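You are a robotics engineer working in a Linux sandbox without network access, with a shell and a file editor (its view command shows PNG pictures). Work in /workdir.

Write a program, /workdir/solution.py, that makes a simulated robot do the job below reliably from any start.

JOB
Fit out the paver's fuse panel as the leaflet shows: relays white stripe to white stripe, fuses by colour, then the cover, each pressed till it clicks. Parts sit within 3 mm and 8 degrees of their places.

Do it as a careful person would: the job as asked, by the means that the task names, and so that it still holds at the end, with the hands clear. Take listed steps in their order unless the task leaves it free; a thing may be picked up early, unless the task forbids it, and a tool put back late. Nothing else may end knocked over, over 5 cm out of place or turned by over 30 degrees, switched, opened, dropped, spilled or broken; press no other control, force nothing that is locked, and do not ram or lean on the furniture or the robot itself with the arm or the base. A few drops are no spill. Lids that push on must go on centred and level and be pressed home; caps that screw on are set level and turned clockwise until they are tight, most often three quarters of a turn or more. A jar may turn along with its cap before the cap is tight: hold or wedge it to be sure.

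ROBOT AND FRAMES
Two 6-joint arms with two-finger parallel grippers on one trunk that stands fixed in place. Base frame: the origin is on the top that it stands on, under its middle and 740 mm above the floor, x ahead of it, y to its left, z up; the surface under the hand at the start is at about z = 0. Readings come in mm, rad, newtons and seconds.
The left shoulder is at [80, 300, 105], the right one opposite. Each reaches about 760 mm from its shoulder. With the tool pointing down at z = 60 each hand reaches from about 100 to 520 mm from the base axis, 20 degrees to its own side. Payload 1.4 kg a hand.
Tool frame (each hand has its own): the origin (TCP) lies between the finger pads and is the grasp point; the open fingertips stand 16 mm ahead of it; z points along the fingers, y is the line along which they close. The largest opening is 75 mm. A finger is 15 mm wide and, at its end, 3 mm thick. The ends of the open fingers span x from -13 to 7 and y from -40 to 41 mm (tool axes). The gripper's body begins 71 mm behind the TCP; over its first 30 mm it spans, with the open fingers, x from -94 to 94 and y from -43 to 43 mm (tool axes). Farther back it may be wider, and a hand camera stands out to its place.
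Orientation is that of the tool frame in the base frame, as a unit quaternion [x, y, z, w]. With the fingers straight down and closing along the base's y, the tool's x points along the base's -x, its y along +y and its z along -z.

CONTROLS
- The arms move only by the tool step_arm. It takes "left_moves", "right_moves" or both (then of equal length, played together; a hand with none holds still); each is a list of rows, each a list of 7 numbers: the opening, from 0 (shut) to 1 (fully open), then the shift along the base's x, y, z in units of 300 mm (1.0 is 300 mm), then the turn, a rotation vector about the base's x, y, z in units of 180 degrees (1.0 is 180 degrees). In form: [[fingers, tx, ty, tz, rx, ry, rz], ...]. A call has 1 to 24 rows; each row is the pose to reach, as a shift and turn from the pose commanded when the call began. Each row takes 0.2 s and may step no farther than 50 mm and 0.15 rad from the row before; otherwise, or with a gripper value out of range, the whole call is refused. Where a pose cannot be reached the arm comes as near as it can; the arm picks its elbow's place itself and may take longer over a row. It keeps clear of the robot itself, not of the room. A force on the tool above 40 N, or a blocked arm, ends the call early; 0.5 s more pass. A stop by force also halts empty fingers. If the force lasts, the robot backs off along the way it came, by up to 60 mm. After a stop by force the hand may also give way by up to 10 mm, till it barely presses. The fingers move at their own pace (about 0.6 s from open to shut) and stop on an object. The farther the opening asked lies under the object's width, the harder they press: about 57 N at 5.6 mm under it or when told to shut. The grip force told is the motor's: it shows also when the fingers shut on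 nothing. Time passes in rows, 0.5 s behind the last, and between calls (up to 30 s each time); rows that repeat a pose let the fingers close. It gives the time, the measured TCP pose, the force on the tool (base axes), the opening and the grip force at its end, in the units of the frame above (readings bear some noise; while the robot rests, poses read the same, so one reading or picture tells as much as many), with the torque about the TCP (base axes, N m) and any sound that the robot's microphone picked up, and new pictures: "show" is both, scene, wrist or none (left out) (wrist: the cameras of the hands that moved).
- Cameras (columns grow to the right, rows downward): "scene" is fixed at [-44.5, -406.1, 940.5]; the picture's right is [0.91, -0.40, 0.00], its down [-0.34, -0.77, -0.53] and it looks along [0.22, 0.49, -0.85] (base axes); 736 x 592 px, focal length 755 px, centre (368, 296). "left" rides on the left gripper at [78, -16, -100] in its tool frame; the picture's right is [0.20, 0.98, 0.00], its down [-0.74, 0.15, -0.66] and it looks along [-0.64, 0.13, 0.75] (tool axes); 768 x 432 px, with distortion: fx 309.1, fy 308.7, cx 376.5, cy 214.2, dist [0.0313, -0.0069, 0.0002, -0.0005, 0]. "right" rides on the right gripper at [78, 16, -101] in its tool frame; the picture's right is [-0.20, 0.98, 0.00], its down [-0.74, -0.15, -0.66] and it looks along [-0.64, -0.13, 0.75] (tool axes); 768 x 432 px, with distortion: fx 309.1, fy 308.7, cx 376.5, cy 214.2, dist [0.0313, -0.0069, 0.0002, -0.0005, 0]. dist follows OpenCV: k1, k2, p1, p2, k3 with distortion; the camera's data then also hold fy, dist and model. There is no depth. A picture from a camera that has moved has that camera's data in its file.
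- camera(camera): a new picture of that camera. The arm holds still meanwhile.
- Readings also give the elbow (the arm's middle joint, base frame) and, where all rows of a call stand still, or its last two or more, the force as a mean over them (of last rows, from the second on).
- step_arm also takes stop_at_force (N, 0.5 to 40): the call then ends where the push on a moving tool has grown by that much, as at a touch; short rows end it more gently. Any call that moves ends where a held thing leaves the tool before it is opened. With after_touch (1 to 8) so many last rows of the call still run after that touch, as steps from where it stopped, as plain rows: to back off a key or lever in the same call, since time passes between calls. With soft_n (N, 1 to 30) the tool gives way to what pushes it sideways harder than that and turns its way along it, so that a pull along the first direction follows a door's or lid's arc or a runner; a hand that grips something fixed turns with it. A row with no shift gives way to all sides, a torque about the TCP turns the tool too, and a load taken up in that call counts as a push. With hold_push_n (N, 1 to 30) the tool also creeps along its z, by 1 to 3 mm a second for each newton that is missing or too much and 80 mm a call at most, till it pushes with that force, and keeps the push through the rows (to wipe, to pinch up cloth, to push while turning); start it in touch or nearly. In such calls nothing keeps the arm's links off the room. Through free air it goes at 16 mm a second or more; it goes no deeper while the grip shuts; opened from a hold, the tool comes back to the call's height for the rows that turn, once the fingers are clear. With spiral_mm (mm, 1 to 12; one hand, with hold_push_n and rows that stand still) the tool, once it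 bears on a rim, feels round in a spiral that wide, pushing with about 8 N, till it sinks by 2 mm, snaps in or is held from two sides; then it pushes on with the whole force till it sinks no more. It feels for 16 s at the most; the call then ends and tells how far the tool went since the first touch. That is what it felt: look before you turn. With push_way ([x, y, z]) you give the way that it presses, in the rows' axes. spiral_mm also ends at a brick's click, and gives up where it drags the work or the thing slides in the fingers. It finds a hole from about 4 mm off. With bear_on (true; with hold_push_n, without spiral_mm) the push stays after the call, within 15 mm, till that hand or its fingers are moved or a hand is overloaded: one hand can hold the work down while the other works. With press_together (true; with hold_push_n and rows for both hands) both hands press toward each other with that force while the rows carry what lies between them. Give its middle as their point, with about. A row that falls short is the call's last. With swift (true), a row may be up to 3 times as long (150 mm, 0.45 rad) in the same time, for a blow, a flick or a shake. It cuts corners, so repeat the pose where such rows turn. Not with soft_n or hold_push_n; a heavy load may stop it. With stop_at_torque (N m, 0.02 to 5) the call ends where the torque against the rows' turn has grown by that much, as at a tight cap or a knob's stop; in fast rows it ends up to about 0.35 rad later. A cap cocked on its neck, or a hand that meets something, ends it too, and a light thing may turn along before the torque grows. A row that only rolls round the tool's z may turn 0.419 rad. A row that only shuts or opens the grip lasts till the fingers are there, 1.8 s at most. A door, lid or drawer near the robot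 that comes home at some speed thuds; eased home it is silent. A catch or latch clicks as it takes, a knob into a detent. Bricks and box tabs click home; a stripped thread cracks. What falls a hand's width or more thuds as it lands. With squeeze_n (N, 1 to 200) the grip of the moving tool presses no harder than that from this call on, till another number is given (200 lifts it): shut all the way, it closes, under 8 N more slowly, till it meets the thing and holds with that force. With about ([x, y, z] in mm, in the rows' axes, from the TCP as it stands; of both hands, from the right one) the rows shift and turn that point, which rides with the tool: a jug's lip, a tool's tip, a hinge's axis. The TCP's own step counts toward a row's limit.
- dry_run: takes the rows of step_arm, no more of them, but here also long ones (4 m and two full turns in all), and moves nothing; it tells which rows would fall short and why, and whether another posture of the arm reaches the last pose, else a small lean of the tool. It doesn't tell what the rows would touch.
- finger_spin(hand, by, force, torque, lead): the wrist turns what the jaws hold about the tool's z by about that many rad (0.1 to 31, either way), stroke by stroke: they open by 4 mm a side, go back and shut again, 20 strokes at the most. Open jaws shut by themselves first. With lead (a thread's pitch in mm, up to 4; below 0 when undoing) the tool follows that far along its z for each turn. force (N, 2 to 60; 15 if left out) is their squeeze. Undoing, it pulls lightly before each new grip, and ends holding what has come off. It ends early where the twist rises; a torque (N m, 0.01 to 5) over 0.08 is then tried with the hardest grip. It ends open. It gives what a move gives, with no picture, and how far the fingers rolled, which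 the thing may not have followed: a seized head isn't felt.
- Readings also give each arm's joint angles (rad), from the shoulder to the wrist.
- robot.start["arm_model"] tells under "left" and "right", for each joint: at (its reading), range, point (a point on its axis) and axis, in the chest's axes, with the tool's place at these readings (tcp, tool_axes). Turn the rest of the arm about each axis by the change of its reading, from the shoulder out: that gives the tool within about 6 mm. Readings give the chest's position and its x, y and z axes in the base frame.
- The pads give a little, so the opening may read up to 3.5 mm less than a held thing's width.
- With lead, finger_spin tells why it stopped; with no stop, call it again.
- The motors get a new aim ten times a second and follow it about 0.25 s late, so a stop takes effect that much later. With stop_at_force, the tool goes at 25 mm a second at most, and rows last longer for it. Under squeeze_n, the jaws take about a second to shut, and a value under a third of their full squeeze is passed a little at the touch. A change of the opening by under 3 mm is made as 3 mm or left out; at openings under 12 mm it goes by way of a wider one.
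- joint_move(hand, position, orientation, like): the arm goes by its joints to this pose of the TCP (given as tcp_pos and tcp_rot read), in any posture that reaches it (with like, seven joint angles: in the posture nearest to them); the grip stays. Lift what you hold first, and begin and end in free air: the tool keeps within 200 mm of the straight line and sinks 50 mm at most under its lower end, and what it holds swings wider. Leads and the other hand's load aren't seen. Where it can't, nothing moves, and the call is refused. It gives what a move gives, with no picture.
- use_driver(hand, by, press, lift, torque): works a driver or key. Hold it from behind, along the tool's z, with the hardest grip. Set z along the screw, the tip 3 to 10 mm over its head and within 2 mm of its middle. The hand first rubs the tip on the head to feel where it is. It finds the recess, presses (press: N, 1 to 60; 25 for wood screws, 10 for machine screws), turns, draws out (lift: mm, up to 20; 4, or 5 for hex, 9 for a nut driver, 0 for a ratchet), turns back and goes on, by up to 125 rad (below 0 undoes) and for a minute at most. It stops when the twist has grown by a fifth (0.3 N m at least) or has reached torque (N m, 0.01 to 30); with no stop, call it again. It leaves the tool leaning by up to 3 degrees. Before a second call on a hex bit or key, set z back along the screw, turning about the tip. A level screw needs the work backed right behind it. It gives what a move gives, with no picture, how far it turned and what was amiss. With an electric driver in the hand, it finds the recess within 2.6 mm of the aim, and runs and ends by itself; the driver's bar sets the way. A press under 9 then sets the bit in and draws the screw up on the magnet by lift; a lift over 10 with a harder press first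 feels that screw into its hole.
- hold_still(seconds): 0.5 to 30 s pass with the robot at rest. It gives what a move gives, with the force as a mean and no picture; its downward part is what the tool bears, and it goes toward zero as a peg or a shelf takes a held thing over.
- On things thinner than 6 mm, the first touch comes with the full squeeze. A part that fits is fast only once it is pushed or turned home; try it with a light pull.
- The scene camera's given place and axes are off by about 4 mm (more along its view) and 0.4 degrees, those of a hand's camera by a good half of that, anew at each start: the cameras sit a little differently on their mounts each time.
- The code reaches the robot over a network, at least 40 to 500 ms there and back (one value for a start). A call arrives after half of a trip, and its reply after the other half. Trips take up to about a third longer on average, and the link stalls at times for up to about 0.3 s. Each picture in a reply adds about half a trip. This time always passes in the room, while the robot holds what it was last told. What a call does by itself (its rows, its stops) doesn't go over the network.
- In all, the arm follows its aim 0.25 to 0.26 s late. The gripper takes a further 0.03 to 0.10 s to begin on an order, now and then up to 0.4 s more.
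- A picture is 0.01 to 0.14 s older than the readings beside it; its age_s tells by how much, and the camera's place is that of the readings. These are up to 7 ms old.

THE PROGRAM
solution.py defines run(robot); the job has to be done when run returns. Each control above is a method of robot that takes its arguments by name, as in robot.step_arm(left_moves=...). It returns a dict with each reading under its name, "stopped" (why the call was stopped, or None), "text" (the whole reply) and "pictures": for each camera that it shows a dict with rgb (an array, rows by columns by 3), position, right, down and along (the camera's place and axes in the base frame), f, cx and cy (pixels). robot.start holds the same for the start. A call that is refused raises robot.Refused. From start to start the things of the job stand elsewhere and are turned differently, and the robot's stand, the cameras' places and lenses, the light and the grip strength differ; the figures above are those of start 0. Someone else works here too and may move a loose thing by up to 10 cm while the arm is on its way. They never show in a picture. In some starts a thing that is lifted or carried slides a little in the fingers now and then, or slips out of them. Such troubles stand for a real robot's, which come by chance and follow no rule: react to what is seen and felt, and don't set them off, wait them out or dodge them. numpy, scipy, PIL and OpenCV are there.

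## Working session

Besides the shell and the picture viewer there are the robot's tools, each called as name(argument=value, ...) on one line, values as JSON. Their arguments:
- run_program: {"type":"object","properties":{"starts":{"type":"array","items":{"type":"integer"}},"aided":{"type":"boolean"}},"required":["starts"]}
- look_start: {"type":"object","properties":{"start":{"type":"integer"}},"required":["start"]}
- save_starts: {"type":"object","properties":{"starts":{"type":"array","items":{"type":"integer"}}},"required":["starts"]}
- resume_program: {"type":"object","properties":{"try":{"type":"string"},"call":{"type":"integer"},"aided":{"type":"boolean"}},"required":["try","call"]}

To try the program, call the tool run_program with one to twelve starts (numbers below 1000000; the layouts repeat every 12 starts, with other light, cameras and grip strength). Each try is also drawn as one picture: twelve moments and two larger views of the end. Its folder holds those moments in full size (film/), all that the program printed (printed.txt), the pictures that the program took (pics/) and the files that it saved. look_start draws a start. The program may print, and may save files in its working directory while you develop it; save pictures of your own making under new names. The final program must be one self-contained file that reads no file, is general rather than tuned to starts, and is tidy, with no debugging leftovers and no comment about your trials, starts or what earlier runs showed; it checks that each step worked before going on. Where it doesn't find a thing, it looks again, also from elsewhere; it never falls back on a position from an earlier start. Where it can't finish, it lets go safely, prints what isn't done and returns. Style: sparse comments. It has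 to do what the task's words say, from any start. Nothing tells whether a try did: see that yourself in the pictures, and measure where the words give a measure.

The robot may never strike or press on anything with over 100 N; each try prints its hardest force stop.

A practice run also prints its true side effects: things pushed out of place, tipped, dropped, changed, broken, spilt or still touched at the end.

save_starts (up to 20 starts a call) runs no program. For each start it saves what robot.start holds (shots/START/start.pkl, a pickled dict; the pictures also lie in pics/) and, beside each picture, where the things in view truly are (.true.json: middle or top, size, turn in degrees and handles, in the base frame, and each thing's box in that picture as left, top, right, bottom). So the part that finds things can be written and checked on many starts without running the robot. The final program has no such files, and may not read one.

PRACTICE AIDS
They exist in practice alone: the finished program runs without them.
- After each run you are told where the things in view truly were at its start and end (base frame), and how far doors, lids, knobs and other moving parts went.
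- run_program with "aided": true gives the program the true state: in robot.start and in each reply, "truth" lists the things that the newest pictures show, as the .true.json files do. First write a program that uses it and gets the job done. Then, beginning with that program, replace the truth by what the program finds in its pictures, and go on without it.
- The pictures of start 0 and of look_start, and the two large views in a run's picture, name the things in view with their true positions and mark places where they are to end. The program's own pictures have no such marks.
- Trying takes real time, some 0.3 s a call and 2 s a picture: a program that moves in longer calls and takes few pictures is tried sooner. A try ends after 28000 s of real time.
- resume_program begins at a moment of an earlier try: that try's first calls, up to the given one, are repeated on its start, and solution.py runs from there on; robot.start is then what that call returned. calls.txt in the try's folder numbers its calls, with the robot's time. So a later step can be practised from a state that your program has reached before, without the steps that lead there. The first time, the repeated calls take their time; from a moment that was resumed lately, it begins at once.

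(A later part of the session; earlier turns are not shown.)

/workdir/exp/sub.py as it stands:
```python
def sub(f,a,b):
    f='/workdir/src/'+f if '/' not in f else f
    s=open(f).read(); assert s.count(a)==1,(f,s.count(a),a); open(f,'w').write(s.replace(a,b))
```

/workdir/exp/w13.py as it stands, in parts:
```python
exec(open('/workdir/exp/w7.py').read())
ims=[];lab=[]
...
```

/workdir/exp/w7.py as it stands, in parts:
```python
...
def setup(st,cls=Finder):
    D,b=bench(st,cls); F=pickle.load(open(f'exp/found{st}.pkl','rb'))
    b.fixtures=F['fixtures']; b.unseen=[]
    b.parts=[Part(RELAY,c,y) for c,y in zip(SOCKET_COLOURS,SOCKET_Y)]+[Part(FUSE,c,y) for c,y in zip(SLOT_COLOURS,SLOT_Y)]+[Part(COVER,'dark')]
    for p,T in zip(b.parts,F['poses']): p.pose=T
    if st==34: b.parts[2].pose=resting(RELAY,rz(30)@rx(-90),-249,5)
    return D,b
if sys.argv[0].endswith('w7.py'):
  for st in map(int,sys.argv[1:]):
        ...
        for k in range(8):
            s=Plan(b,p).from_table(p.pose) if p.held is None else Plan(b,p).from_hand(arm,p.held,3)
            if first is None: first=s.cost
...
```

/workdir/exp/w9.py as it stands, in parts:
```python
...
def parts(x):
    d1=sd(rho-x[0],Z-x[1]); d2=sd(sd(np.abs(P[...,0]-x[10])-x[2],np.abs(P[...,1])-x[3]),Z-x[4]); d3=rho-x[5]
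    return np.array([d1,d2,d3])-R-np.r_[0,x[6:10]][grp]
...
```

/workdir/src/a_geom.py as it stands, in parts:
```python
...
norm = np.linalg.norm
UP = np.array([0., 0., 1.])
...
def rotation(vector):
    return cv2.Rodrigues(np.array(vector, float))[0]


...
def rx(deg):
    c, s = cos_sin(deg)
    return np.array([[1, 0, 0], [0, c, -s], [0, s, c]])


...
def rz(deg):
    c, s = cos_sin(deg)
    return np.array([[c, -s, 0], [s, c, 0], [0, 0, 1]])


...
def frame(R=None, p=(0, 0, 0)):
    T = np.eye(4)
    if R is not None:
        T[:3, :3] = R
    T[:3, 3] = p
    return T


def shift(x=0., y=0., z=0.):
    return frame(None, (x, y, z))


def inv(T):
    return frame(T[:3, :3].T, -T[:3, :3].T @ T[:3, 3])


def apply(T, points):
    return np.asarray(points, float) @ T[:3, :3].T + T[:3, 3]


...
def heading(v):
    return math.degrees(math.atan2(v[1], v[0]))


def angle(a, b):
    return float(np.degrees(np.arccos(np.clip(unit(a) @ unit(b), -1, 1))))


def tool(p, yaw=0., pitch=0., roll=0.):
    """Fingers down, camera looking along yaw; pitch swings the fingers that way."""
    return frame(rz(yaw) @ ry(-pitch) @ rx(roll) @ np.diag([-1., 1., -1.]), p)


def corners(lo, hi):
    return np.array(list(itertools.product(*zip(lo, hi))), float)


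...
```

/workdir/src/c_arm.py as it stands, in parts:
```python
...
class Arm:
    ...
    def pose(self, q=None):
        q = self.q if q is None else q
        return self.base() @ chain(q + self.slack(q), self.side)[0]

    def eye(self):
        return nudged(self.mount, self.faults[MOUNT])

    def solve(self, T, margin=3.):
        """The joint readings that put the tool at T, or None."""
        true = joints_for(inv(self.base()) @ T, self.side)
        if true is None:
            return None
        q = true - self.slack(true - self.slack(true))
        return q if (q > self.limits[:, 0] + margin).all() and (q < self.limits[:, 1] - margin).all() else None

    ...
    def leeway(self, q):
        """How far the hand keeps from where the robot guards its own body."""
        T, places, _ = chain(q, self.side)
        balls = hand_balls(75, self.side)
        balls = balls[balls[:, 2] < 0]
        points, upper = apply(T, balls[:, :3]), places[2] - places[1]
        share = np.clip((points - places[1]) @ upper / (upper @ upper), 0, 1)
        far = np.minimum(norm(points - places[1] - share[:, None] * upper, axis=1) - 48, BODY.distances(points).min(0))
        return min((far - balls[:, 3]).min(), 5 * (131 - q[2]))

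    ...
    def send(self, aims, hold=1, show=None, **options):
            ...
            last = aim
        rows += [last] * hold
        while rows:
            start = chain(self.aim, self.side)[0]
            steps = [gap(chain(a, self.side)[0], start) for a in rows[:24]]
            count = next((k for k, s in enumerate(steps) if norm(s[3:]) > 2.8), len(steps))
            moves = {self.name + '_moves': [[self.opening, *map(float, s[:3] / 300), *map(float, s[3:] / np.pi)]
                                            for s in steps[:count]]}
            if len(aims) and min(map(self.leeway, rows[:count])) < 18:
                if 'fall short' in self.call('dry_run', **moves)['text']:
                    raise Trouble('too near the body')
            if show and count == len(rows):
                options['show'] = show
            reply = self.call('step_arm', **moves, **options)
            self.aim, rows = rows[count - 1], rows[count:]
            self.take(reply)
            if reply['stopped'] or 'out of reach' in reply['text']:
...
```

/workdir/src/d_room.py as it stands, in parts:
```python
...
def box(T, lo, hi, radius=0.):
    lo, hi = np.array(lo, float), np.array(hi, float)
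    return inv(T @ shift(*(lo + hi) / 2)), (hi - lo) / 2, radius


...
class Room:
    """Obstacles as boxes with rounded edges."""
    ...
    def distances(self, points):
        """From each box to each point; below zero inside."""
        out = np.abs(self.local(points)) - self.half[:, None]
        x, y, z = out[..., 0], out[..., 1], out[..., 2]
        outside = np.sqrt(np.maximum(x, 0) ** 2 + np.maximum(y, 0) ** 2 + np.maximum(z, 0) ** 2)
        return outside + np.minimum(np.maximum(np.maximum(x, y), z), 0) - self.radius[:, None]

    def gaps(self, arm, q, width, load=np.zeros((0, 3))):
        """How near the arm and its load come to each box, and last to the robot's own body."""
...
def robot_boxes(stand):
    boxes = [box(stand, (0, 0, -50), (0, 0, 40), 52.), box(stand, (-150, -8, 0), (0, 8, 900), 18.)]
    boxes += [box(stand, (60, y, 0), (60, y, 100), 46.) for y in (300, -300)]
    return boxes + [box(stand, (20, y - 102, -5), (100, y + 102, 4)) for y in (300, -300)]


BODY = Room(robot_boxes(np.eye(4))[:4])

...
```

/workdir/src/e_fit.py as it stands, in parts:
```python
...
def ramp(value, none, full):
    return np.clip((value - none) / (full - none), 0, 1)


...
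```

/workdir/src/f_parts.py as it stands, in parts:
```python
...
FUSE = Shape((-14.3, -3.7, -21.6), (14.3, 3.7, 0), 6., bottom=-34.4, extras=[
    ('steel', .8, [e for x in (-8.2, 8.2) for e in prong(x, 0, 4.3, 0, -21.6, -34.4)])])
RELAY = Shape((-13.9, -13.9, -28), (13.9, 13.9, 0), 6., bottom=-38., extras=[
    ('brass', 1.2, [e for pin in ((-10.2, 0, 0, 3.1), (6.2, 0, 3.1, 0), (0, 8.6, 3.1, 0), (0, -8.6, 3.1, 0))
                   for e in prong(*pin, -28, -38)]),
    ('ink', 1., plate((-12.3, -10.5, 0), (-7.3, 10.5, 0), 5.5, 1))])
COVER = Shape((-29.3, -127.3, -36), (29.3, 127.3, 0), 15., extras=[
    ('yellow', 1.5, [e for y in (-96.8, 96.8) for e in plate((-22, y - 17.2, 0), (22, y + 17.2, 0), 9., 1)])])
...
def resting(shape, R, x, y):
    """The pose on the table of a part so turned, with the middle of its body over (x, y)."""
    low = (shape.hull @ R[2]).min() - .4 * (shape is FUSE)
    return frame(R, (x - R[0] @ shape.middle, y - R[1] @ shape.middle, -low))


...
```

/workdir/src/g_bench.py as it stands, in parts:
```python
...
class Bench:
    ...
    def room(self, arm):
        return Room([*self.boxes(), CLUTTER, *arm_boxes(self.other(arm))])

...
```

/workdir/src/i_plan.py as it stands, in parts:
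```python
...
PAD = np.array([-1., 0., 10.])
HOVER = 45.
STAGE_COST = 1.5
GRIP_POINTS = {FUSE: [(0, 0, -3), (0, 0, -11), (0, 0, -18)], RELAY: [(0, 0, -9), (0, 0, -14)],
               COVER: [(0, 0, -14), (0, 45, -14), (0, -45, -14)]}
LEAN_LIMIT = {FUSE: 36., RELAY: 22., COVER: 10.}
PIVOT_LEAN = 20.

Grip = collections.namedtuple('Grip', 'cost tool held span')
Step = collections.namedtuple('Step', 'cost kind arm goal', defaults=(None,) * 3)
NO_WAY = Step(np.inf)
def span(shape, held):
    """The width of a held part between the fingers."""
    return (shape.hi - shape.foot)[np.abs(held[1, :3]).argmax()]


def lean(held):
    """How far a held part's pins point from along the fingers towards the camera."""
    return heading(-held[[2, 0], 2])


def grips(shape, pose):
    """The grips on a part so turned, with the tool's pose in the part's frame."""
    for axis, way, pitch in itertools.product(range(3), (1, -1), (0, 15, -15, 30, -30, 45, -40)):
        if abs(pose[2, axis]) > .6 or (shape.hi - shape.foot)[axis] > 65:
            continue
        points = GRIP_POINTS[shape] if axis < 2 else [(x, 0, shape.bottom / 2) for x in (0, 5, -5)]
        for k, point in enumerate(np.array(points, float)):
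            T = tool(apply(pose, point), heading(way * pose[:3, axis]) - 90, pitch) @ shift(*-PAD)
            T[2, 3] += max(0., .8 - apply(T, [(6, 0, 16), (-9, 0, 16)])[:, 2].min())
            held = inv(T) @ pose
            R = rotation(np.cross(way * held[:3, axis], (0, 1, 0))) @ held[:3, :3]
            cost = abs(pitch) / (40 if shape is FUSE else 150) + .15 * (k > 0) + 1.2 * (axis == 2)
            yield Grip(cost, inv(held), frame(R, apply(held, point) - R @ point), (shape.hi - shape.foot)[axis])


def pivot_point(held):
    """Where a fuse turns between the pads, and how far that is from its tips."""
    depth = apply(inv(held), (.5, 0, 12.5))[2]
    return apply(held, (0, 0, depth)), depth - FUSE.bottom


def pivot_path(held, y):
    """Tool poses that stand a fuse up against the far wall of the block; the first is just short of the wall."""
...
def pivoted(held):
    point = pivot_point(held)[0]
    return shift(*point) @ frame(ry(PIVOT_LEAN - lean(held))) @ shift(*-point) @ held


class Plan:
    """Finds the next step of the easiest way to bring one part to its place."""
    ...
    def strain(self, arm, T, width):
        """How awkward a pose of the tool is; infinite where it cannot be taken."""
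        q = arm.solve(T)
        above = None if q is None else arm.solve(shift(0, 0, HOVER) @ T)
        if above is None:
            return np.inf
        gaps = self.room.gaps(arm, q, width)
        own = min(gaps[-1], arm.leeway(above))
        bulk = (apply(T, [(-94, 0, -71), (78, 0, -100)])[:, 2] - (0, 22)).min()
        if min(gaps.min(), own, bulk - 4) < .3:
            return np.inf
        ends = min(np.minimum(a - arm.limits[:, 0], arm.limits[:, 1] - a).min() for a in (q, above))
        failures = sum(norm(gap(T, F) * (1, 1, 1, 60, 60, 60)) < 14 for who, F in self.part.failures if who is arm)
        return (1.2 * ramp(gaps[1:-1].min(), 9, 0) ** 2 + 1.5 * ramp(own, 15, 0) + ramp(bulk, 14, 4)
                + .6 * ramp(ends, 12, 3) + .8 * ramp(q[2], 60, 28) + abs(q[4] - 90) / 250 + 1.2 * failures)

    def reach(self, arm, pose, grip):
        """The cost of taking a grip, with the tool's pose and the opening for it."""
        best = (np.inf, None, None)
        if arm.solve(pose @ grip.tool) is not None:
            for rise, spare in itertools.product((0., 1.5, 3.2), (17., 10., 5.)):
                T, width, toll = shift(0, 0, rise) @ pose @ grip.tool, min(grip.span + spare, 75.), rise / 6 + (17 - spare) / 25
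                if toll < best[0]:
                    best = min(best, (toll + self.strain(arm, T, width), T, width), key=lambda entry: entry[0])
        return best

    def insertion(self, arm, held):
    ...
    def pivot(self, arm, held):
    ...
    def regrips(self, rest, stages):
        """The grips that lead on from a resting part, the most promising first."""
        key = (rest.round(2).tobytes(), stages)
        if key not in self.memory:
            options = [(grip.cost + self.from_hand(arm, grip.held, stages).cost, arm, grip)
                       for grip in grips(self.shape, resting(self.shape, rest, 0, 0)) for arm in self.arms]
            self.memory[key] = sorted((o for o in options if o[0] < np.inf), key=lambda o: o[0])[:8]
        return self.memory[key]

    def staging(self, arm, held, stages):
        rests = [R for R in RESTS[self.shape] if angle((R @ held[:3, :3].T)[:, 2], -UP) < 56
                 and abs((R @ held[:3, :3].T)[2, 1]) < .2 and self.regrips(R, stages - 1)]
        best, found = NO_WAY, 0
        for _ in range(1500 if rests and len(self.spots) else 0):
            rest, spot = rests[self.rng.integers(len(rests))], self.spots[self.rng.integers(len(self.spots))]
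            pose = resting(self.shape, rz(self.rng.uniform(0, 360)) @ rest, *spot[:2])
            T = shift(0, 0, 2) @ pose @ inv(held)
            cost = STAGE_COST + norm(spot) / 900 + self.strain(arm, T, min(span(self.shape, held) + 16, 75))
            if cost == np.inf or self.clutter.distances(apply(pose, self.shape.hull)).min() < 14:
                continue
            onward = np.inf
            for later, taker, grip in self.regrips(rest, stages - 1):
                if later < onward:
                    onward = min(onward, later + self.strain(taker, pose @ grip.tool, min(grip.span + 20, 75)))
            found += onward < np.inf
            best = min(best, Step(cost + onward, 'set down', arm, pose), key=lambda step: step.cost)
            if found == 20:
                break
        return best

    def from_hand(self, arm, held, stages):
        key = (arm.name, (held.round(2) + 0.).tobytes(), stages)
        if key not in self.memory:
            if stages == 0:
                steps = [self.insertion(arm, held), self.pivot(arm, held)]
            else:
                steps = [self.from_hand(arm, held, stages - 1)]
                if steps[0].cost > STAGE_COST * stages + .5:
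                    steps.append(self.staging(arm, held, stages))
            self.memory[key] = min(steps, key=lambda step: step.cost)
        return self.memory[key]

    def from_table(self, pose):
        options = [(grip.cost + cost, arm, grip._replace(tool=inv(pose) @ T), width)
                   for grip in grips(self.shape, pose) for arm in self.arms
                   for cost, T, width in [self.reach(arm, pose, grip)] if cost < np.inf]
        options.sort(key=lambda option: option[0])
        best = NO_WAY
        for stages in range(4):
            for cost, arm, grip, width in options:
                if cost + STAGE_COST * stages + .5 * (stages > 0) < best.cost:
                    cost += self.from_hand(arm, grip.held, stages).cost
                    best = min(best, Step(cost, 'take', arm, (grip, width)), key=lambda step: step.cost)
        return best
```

View /workdir/v/a.png

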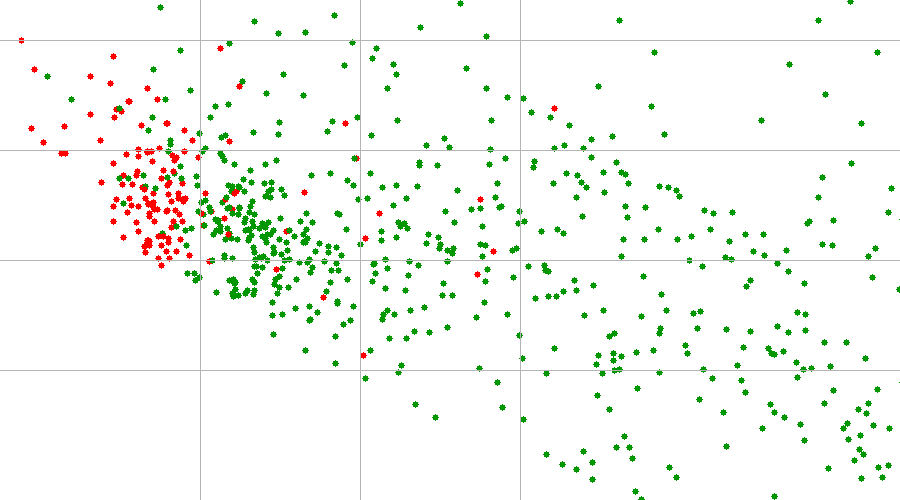

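```bash
cd /workdir; cat > /tmp/p.py <<'E'
exec(open('/workdir/exp/sub.py').read())
sub('c_arm.py',"axis=1) - 48, BODY","axis=1) - 34, BODY")
sub('c_arm.py',"return min((far - balls[:, 3]).min(), 5 * (131 - q[2]))","return (far - balls[:, 3]).min()")
sub('c_arm.py',"min(map(self.leeway, rows[:count])) < 18","any(a[2] > 122 or self.leeway(a) < 20 for a in rows[:count])")
sub('d_room.py',"BODY = Room(robot_boxes(np.eye(4))[:4])","BODY = Room(robot_boxes(np.eye(4))[:2] + [box(np.eye(4), (60, y, 0), (60, y, 100), 68.) for y in (300, -300)])")
s=open('src/i_plan.py').read()
a=s.index('def grips('); b=s.index('def pivot_point')
s=s[:a]+'''def grip_on(shape, pose, axis, way, pitch, point, skew=0., roll=0.):
    """The grip that closes along one of a part's axes on one of its points; its tool pose is in the part's frame."""
    closing = way * pose[:3, axis]
    T = frame(rz(heading(closing) - 90 + skew) @ rx(roll * (90 - angle(closing, UP)))) @ tool((0, 0, 0), 0, pitch)
    T = shift(*apply(pose, point)) @ T @ shift(*-PAD)
    T[2, 3] += max(0., .8 - apply(T, corners((-9, -24, 16), (6, 24, 16)))[:, 2].min())
    held = inv(T) @ pose
    R = rotation(np.cross(way * held[:3, axis], (0, 1, 0))) @ held[:3, :3]
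    cost = (abs(pitch) / (40 if shape is FUSE else 150) + abs(skew) / 15 + 2. * (axis == 2)
            + min(norm(np.subtract(point, GRIP_POINTS[shape][0])) / 40, .4))
    held = frame(R, apply(held, point) * (1, 0, 1) - R @ point)
    return Grip(cost, inv(pose) @ T, held, span(shape, held))


def closing_axes(shape, pose):
    return [axis for axis in range(3) if abs(pose[2, axis]) < .6 and (shape.hi - shape.foot)[axis] < 65]


def plain_grips(shape, pose):
    for axis, way, pitch in itertools.product(closing_axes(shape, pose), (1, -1), (0, 15, -15, 30, -30, 45, -40)):
        for point in GRIP_POINTS[shape] if axis < 2 else [(0, 0, shape.bottom / 2)]:
            yield grip_on(shape, pose, axis, way, pitch, point)


def odd_grips(shape, pose, rng):
    """A random choice of grips, for a part in a tight spot."""
    for axis, way, _ in itertools.product(closing_axes(shape, pose), (1, -1), range(150)):
        point = shape.middle + np.maximum(shape.half - 3.7, 0) * rng.uniform(-1, 1, 3) * (.6, .6, 1)
        point[axis] = (shape.hi + shape.foot)[axis] / 2
        yield grip_on(shape, pose, axis, way, rng.uniform(-42, 45), point, rng.normal(0, 7), rng.uniform())


'''+s[b:]
s=s.replace("for grip in grips(self.shape, resting(self.shape, rest, 0, 0)) for arm in self.arms]","for grip in plain_grips(self.shape, resting(self.shape, rest, 0, 0)) if grip.cost < 1 for arm in self.arms]")
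s=s.replace("def staging(self, arm, held, stages):","def staging(self, arm, held, stages, choice):")
s=s.replace("range(1500 if rests and len(self.spots) else 0)","range(200 * choice if rests and len(self.spots) else 0)").replace("if found == 20:","if found == choice:")
s=s.replace('''    def from_hand(self, arm, held, stages):
        key = (arm.name, (held.round(2) + 0.).tobytes(), stages)''','''    def from_hand(self, arm, held, stages, choice=4):
        key = (arm.name, (held.round(2) + 0.).tobytes(), stages, choice)''')
s=s.replace("self.from_hand(arm, held, stages - 1)]","self.from_hand(arm, held, stages - 1, choice)]").replace("self.staging(arm, held, stages))","self.staging(arm, held, stages, choice))")
a=s.index('    def from_table(')
s=s[:a]+'''    def takings(self, pose, grips):
        options = [(grip.cost + cost, arm, grip._replace(tool=inv(pose) @ T), width) for grip in grips for arm in self.arms
                   for cost, T, width in [self.reach(arm, pose, grip)] if cost < np.inf]
        return sorted(options, key=lambda option: option[0])

    def from_table(self, pose):
        options = self.takings(pose, plain_grips(self.shape, pose))
        if not options or options[0][0] > 2:
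            options = sorted(options + self.takings(pose, odd_grips(self.shape, pose, self.rng))[:12], key=lambda option: option[0])
        best = NO_WAY
        for stages in range(4):
            if stages <= USUAL_STAGES[self.shape] or best is NO_WAY:
                for cost, arm, grip, width in options:
                    if cost + STAGE_COST * stages + .5 * (stages > 0) < best.cost:
                        cost += self.from_hand(arm, grip.held, stages).cost
                        best = min(best, Step(cost, 'take', arm, (grip, width)), key=lambda step: step.cost)
        return best

    def next_step(self, arm):
        """The next step for the part, which `arm` holds if it is given."""
        if arm is None:
            return self.from_table(self.part.pose)
        step = self.from_hand(arm, self.part.held, USUAL_STAGES[self.shape], 25)
        return step if step.kind else self.from_hand(arm, self.part.held, 3, 25)
'''
s=s.replace("PIVOT_LEAN = 20.\n","USUAL_STAGES = {FUSE: 1, RELAY: 2, COVER: 1}\nPIVOT_LEAN = 20.\n")
s=s.replace("1.5 * ramp(own, 15, 0)","1.5 * ramp(own, 12, 0)")
open('src/i_plan.py','w').write(s)
sub('/workdir/exp/w7.py',"s=Plan(b,p).from_table(p.pose) if p.held is None else Plan(b,p).from_hand(arm,p.held,3)","s=Plan(b,p).next_step(None if p.held is None else arm)")
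sub('/workdir/exp/w7.py',"    return D,b\n","    if st==26: b.parts[6].pose=resting(FUSE,rz(-35)@rx(90),-305,-228)\n    return D,b\n")
E
python3 /tmp/p.py
export OMP_NUM_THREADS=1 OPENBLAS_NUM_THREADS=1; (timeout 560 python3 -u exp/w7.py 24 25 26 27 28 29 > /tmp/a.txt 2>&1 &  timeout 560 python3 -u exp/w7.py 30 31 32 33 34 35 > /tmp/b.txt 2>&1; wait); cat /tmp/a.txt /tmp/b.txt | sed 's/ sp17//g; s/ tilt0//g; s/ax0 //g' | grep -v 'fuse  *[012]\.[0-9] \|relay  *[234]\.[0-9]  *.\?[0-9]s\|cover  *0'
```

```text
--- layout 0
 grey relay   5.3  3s L(th-105 tilt15) dn(-290,-290) R(th50 tilt40) dn(-110,130) L(th-0) ins 0.5
 green fuse   4.7  8s L(ax2 th-91 tilt1) dn(-200,-50) L(th90) pv100 ins 0.1
 green fuse   3.7  2s R(th-120 tilt30) dn(-110,10) L(th90) pv100 ins 0.1
 red fuse     4.3  2s R(th-120 tilt30 sp10) dn(-230,-290) L(th90) pv100 ins 0.1
--- layout 1
 brown relay  6.1  2s L(th135 tilt45) dn(-110,310) L(th50 tilt40) dn(-110,130) L(th-0) ins 0.5
 green fuse   3.1  2s L(th-90) dn(-110,100) L(th90) pv50 ins 0.1
 red fuse     6.0  6s R(th-112 tilt22) dn(-260,70) L(th90) pv50 ins 0.1
--- layout 2
 yellow fuse  5.5  7s R(ax2 th88 tilt2) dn(-110,10) L(th90) pv75 ins 0.1
 blue fuse    3.0  2s R(th-90) dn(-110,10) L(th90) pv75 ins 0.1
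--- layout 3
 grey relay   5.3  3s L(th-90) dn(-110,40) L(th-45 tilt45) dn(-170,160) L(th15 tilt15) ins 1.1
 orange fuse  inf  6s NO WAY
 yellow fuse  inf  0s NO WAY
 green fuse   inf  0s NO WAY
 blue fuse    inf  1s NO WAY
 green fuse   inf  6s NO WAY
 red fuse     inf  0s NO WAY
 cover        2.4  0s L(th45 tilt45 sp16) dn(-170,70) L(th-0 sp16) ins 0.1
--- layout 4
 brown relay  7.5  8s R(ax2 th-56 tilt34) dn(-20,-380) R(th50 tilt40) dn(-110,40) L(th-0) ins 0.5
 orange fuse  3.3  2s R(th90 sp5) dn(-200,-80) L(th90) pv-25 ins 0.1
 yellow fuse  3.6  1s L(th-60 tilt30) dn(-110,160) L(th90) pv100 ins 0.1
 green fuse   4.0  1s L(th-90) dn(-110,40) L(th90) pv100 ins 0.1
--- layout 5
 green fuse   4.6  1s R(th105 tilt15 sp10) dn(-110,40) R(th90) pv100 ins 0.1
 red fuse     3.1  1s R(th-75 tilt15) dn(-110,40) R(th90) pv100 ins 0.1
 cover        1.8  0s L(th-0 sp16) dn(-20,220) R(th-0 sp16) ins 0.0
--- layout 6
 orange fuse  5.6  8s L(ax2 th115 tilt25) dn(-110,340) L(th90) pv100 ins 0.1
 yellow fuse  5.8  8s L(ax2 th91 tilt1) dn(-110,10) L(th90) pv100 ins 0.1
 green fuse   5.4  9s L(ax2 th-109 tilt19) dn(-140,40) L(th90) pv100 ins 0.1
--- layout 7
 yellow fuse  4.4  3s R(th-87 tilt15 sp10) dn(-110,40) L(th90) pv100 ins 0.1
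 green fuse   4.0  2s R(th-90) dn(-170,10) L(th90) pv100 ins 0.1
--- layout 8
 green fuse   3.0  1s L(th120 tilt30) pv100 ins 0.1
 green fuse   6.3  9s R(th-67 tilt35 sp5) dn(-140,10) L(th90) pv100 ins 0.1
--- layout 9
 orange fuse  6.1  9s R(th-66 tilt34 sp5) dn(-110,100) R(th90) pv-100 ins 0.1
 green fuse   3.9  2s R(th120 tilt30) dn(-110,100) L(th90) pv100 ins 0.1
--- layout 10
 brown relay  5.0  2s L(th-90) dn(-50,220) R(th-45 tilt45) dn(70,-230) R(th-0) ins 0.9
 grey relay   5.7  2s R(th135 tilt45) dn(-140,160) L(th50 tilt40) dn(-110,130) R(th-0) ins 0.6
 cover        1.9  1s L(th-0 sp16) dn(-170,100) R(th-0 sp16) ins 0.0
--- layout 11
 grey relay   5.0  2s R(th120 tilt30) dn(-140,100) L(th-45 tilt45) dn(-140,100) L(th-0) ins 0.5
 green fuse   6.6  7s L(th-119 tilt29) dn(-110,160) R(th90) pv-75 ins 0.3
 red fuse     6.6  6s R(ax2 th-120 tilt30) dn(-170,40) R(th90) pv-100 ins 0.3
 cover        1.8  1s L(th-0 sp16) dn(-170,40) R(th-0 sp16) ins 0.0
```

```bash
cd /workdir; cat > /tmp/p.py <<'E'
exec(open('/workdir/exp/sub.py').read())
sub('i_plan.py','''    held = frame(R, apply(held, point) * (1, 0, 1) - R @ point)
''','''    held = frame(R, apply(held, point) * (1, 0, 1) - R @ point)
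    if (Room([box(held, shape.foot, shape.hi)]).distances(BULK[:, :3]) - BULK[:, 3]).min() < 6:
        cost = np.inf
''')
sub('i_plan.py',"HOVER = 45.\n","BULK = np.array([(-94., 0., -71., 0.), (0., 0., -63., 0.), (78., 0., -100., 22.)])\nHOVER = 45.\n")
sub('i_plan.py',"bulk = (apply(T, [(-94, 0, -71), (78, 0, -100)])[:, 2] - (0, 22)).min()","bulk = (apply(T, BULK[:, :3])[:, 2] - BULK[:, 3]).min()")
sub('i_plan.py',"if arm.solve(pose @ grip.tool) is not None:","if grip.cost < np.inf and arm.solve(pose @ grip.tool) is not None:")
E
python3 /tmp/p.py; cat > exp/w15.py <<'E'
exec(open('/workdir/exp/w7.py').read())
D,b=setup(27); p=b.parts[4]; P=Plan(b,p); L=b.arms[0]
for f in b.fixtures: print(inv(f[0])[:3,3],heading(inv(f[0])[:,0]),f[1])
g=[g for g in plain_grips(FUSE,resting(FUSE,rx(90),0,0)) if abs(lean(g.held)-90)<1][0]
for a in b.arms:
  for y in (-100,0,100):
    for k in (0,11,-1):
        T=pivot_path(g.held,y)[k]; q=a.solve(T,-30)
        if q is not None: gs=P.room.gaps(a,q,29); print(a.name,y,k,q.round(),gs.argmin(),gs.min().round(1),P.strain(a,T,29))
  print(P.insertion(a,pivoted(g.held)).cost)
print(P.shape is FUSE, P.pivot(L,g.held).cost)
print(Plan(b,b.parts[-1]).next_step(None))
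E
python3 exp/w15.py | cut -c1-200 | head -40
```

```text
[288.53 -10.29  93.37] 0.8107690960294004 [154. 214.  80.]
[242.26 -10.94   3.  ] 0.8107690960294004 [100. 214.   3.]
[-115.12 -174.96    9.  ] 0.02107244394856272 [ 20.5 114.    9. ]
[-115.12 -174.96    2.5 ] 0.02107244394856272 [ 21.  138.    2.5]
[-115.12 -174.96    5.  ] 0.02107244394856272 [  6. 133.   5.]
left -100 0 [ 37.   7. 119.  15.  84.  -6.] 3 23.9 0.022292234544341226
left -100 11 [ 36.   0. 124.  17.  84.  -7.] 3 16.8 0.024336276166207996
left -100 -1 [38. 36. 69. 76. 90. -7.] 3 19.6 inf
left 0 0 [ 21.  13. 112.  19.  75. -19.] 3 23.9 0.061494601427114444
left 0 11 [ 19.   7. 116.  21.  73. -21.] 3 16.8 0.06621753900640255
left 0 -1 [ 26.  43.  58.  80.  90. -19.] 3 19.6 inf
left 100 0 [  8.  24.  96.  27.  67. -30.] 3 23.9 0.09066932211321091
left 100 11 [  5.  19. 100.  29.  66. -33.] 3 16.8 0.09600138311822104
0.07760657553061827
right -100 0 [ 56.  62.  28. 101. 129. 103.] 3 23.9 inf
right -100 -1 [45. 52. 41. 89. 90. 88.] 3 19.6 inf
inf
True inf
Step(cost=np.float64(3.222241214449294), kind='take', arm=<__main__.Arm object at 0x7f5331b91010>, goal=(Grip(cost=0.7, tool=array([[ 0.  ,  1.  , -0.  , -0.  ],
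       [ 0.71, -0.  , -0.71, 52.78],
       [-0.71,  0.  , -0.71, -7.64],
       [ 0.  ,  0.  ,  0.  ,  1.  ]]), held=array([[  0.  ,   0.71,  -0.71, -42.72],
       [  1.  ,  -0.  ,   0.  ,   0.  ],
       [ -0.  ,  -0.71,  -0.71,  31.92],
       [  0.  ,   0.  ,   0.  ,   1.  ]]), span=np.float64(58.6)), 75.0))
```

```bash
cd /workdir && ls src exp runs | head -120 && wc -l src/*.py && cat build.py dev_tail.py
```

```text
exp:
ba1.pkl
ba1.py
ba2.pkl
ba2.py
base0.py
cal.pkl
col.pkl
ds.py
e1.py
e10run.py
e2.py
e3.py
e4.py
e4run.py
e5run.py
e6run.py
e7run.py
e8run.py
e9run.py
fits.pkl
found24.pkl
found25.pkl
found26.pkl
found27.pkl
found28.pkl
found29.pkl
found30.pkl
found31.pkl
found32.pkl
found33.pkl
found34.pkl
found35.pkl
geo.py
kin.py
lib.py
panels.pkl
sub.py
t1.py
t10.py
t2.py
t3.py
t4.py
t5.py
t6.py
t7.py
t8.py
t9.py
util.py
v1.py
v10.py
v11.py
v2.py
v3.py
v4.py
v5.py
v6.py
v7.py
v8.py
v9.py
w1.py
w10.py
w11.py
w12.py
w13.py
w14.py
w15.py
w2.py
w3.py
w4.py
w5.py
w6.py
w7.py
w8.py
w9.py

runs:
002_start2
003_start0
004_start12
004_start13
004_start14
004_start15
004_start16
004_start17
004_start18
004_start19
004_start20
004_start21
004_start22
004_start23
005_start13
005_start14
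005_start23
006_start0
007_start0
008_start0
009_start0
010_start0
011_start0
012_start0
013_start0
014_start29
015_start24
015_start25
015_start26
015_start27
015_start28
015_start30
015_start31
015_start32
015_start33
015_start34
015_start35
016_start0
017_start0

src:
a_geom.py
b_panel.py
  160 src/a_geom.py
  176 src/b_panel.py
  277 src/c_arm.py
  111 src/d_room.py
  192 src/e_fit.py
  109 src/f_parts.py
  190 src/g_bench.py
  136 src/h_find.py
  208 src/i_plan.py
 1559 total
import sys,glob
# usage: build.py final | dev [extra.py ...] [run:start:call]
mode=sys.argv[1]; extra=[a for a in sys.argv[2:] if a.endswith('.py')]; res=[a for a in sys.argv[2:] if ':' in a]
s=''.join(open(f).read() for f in sorted(glob.glob('/workdir/src/*.py')))+''.join('\n'+open(f).read() for f in extra)
if mode=='final':
    s=''.join(l for l in s.splitlines(True) if not l.strip().startswith(('say(','note(')))
else:
    s+=open('/workdir/dev_tail.py').read()
    if res:
        n,st,c=res[0].split(':'); s=s.replace('RESUME = None',"RESUME = ('/workdir/runs/%03d_start%s/log.pkl', %s)"%(int(n),st,c))
open('/workdir/solution.py','w').write(s)
print(len(s.splitlines()),'lines')


# ================================================================ development recorder
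import pickle, traceback, os, sys, time


class Recorder:
    def __init__(s, robot, replay=None):
        s.r, s.log, s.Refused = robot, [], robot.Refused
        s.replay = replay or []
        s.start = s.rec('start', {}, s.unpack(s.replay[0]) if s.replay else robot.start)

    @staticmethod
    def unpack(d):
        r = {k: v for k, v in d.items() if k not in ('pics', 'call', 'notes', 'refused')}
        r['pictures'] = {c: dict(p, rgb=cv2.imdecode(p['rgb'], 1)[:, :, ::-1].copy()) for c, p in d['pics'].items()}
        return r

    def rec(s, name, kw, r):
        d = {k: v for k, v in r.items() if k != 'pictures'}
        d['pics'] = {c: {k: (v if k != 'rgb' else cv2.imencode('.png', v[:, :, ::-1])[1]) for k, v in p.items()}
                     for c, p in (r.get('pictures') or {}).items()}
        d['call'] = (name, kw); d['notes'] = {}
        s.log.append(d)
        return r

    def __getattr__(s, name):
        def call(**kw):
            if len(s.log) < len(s.replay):
                d = s.replay[len(s.log)]
                if d['call'][0] != name: print('REPLAY DIVERGES', len(s.log), name, d['call'][0])
                if 'refused' in d:
                    s.log.append(d); raise s.Refused(d['refused'])
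                return s.rec(name, kw, s.unpack(d))
            try:
                r = getattr(s.r, name)(**kw)
            except s.Refused as e:
                s.rec(name, kw, {'refused': str(e)}); print('REFUSED', len(s.log) - 1, name, e)
                raise
            if r.get('stopped'): print('  [%d] STOPPED' % len(s.log), r['stopped'])
            return s.rec(name, kw, r)
        return call


def note(**kw):
    REC.log[-1]['notes'].update(kw)


def say(*a):
    if len(REC.log) >= len(REC.replay): print('[%d]' % (len(REC.log) - 1), *['%.2f' % x if isinstance(x, float) else x for x in a])


np.set_printoptions(precision=2, suppress=True, linewidth=170)
_run = run
RESUME = None
TAIL = 3


def run(robot):
    global REC
    real_out = sys.stdout
    sys.stdout = open('say.txt', 'w')
    replay = None
    if RESUME:
        replay = pickle.load(open(RESUME[0], 'rb'))[:RESUME[1] + 1]
    REC = Recorder(robot, replay)
    try:
        _run(REC)
    except BaseException:
        traceback.print_exc(file=sys.stdout)
    finally:
        pickle.dump(REC.log, open('log.pkl', 'wb'))
        sys.stdout.close(); sys.stdout = real_out
        print(''.join(open('say.txt').readlines()[-TAIL:])[-200 * TAIL:])
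        print('calls', len(REC.log), 'pics', sum(len(d['pics']) for d in REC.log), 'cpu %.0f' % time.process_time())
```

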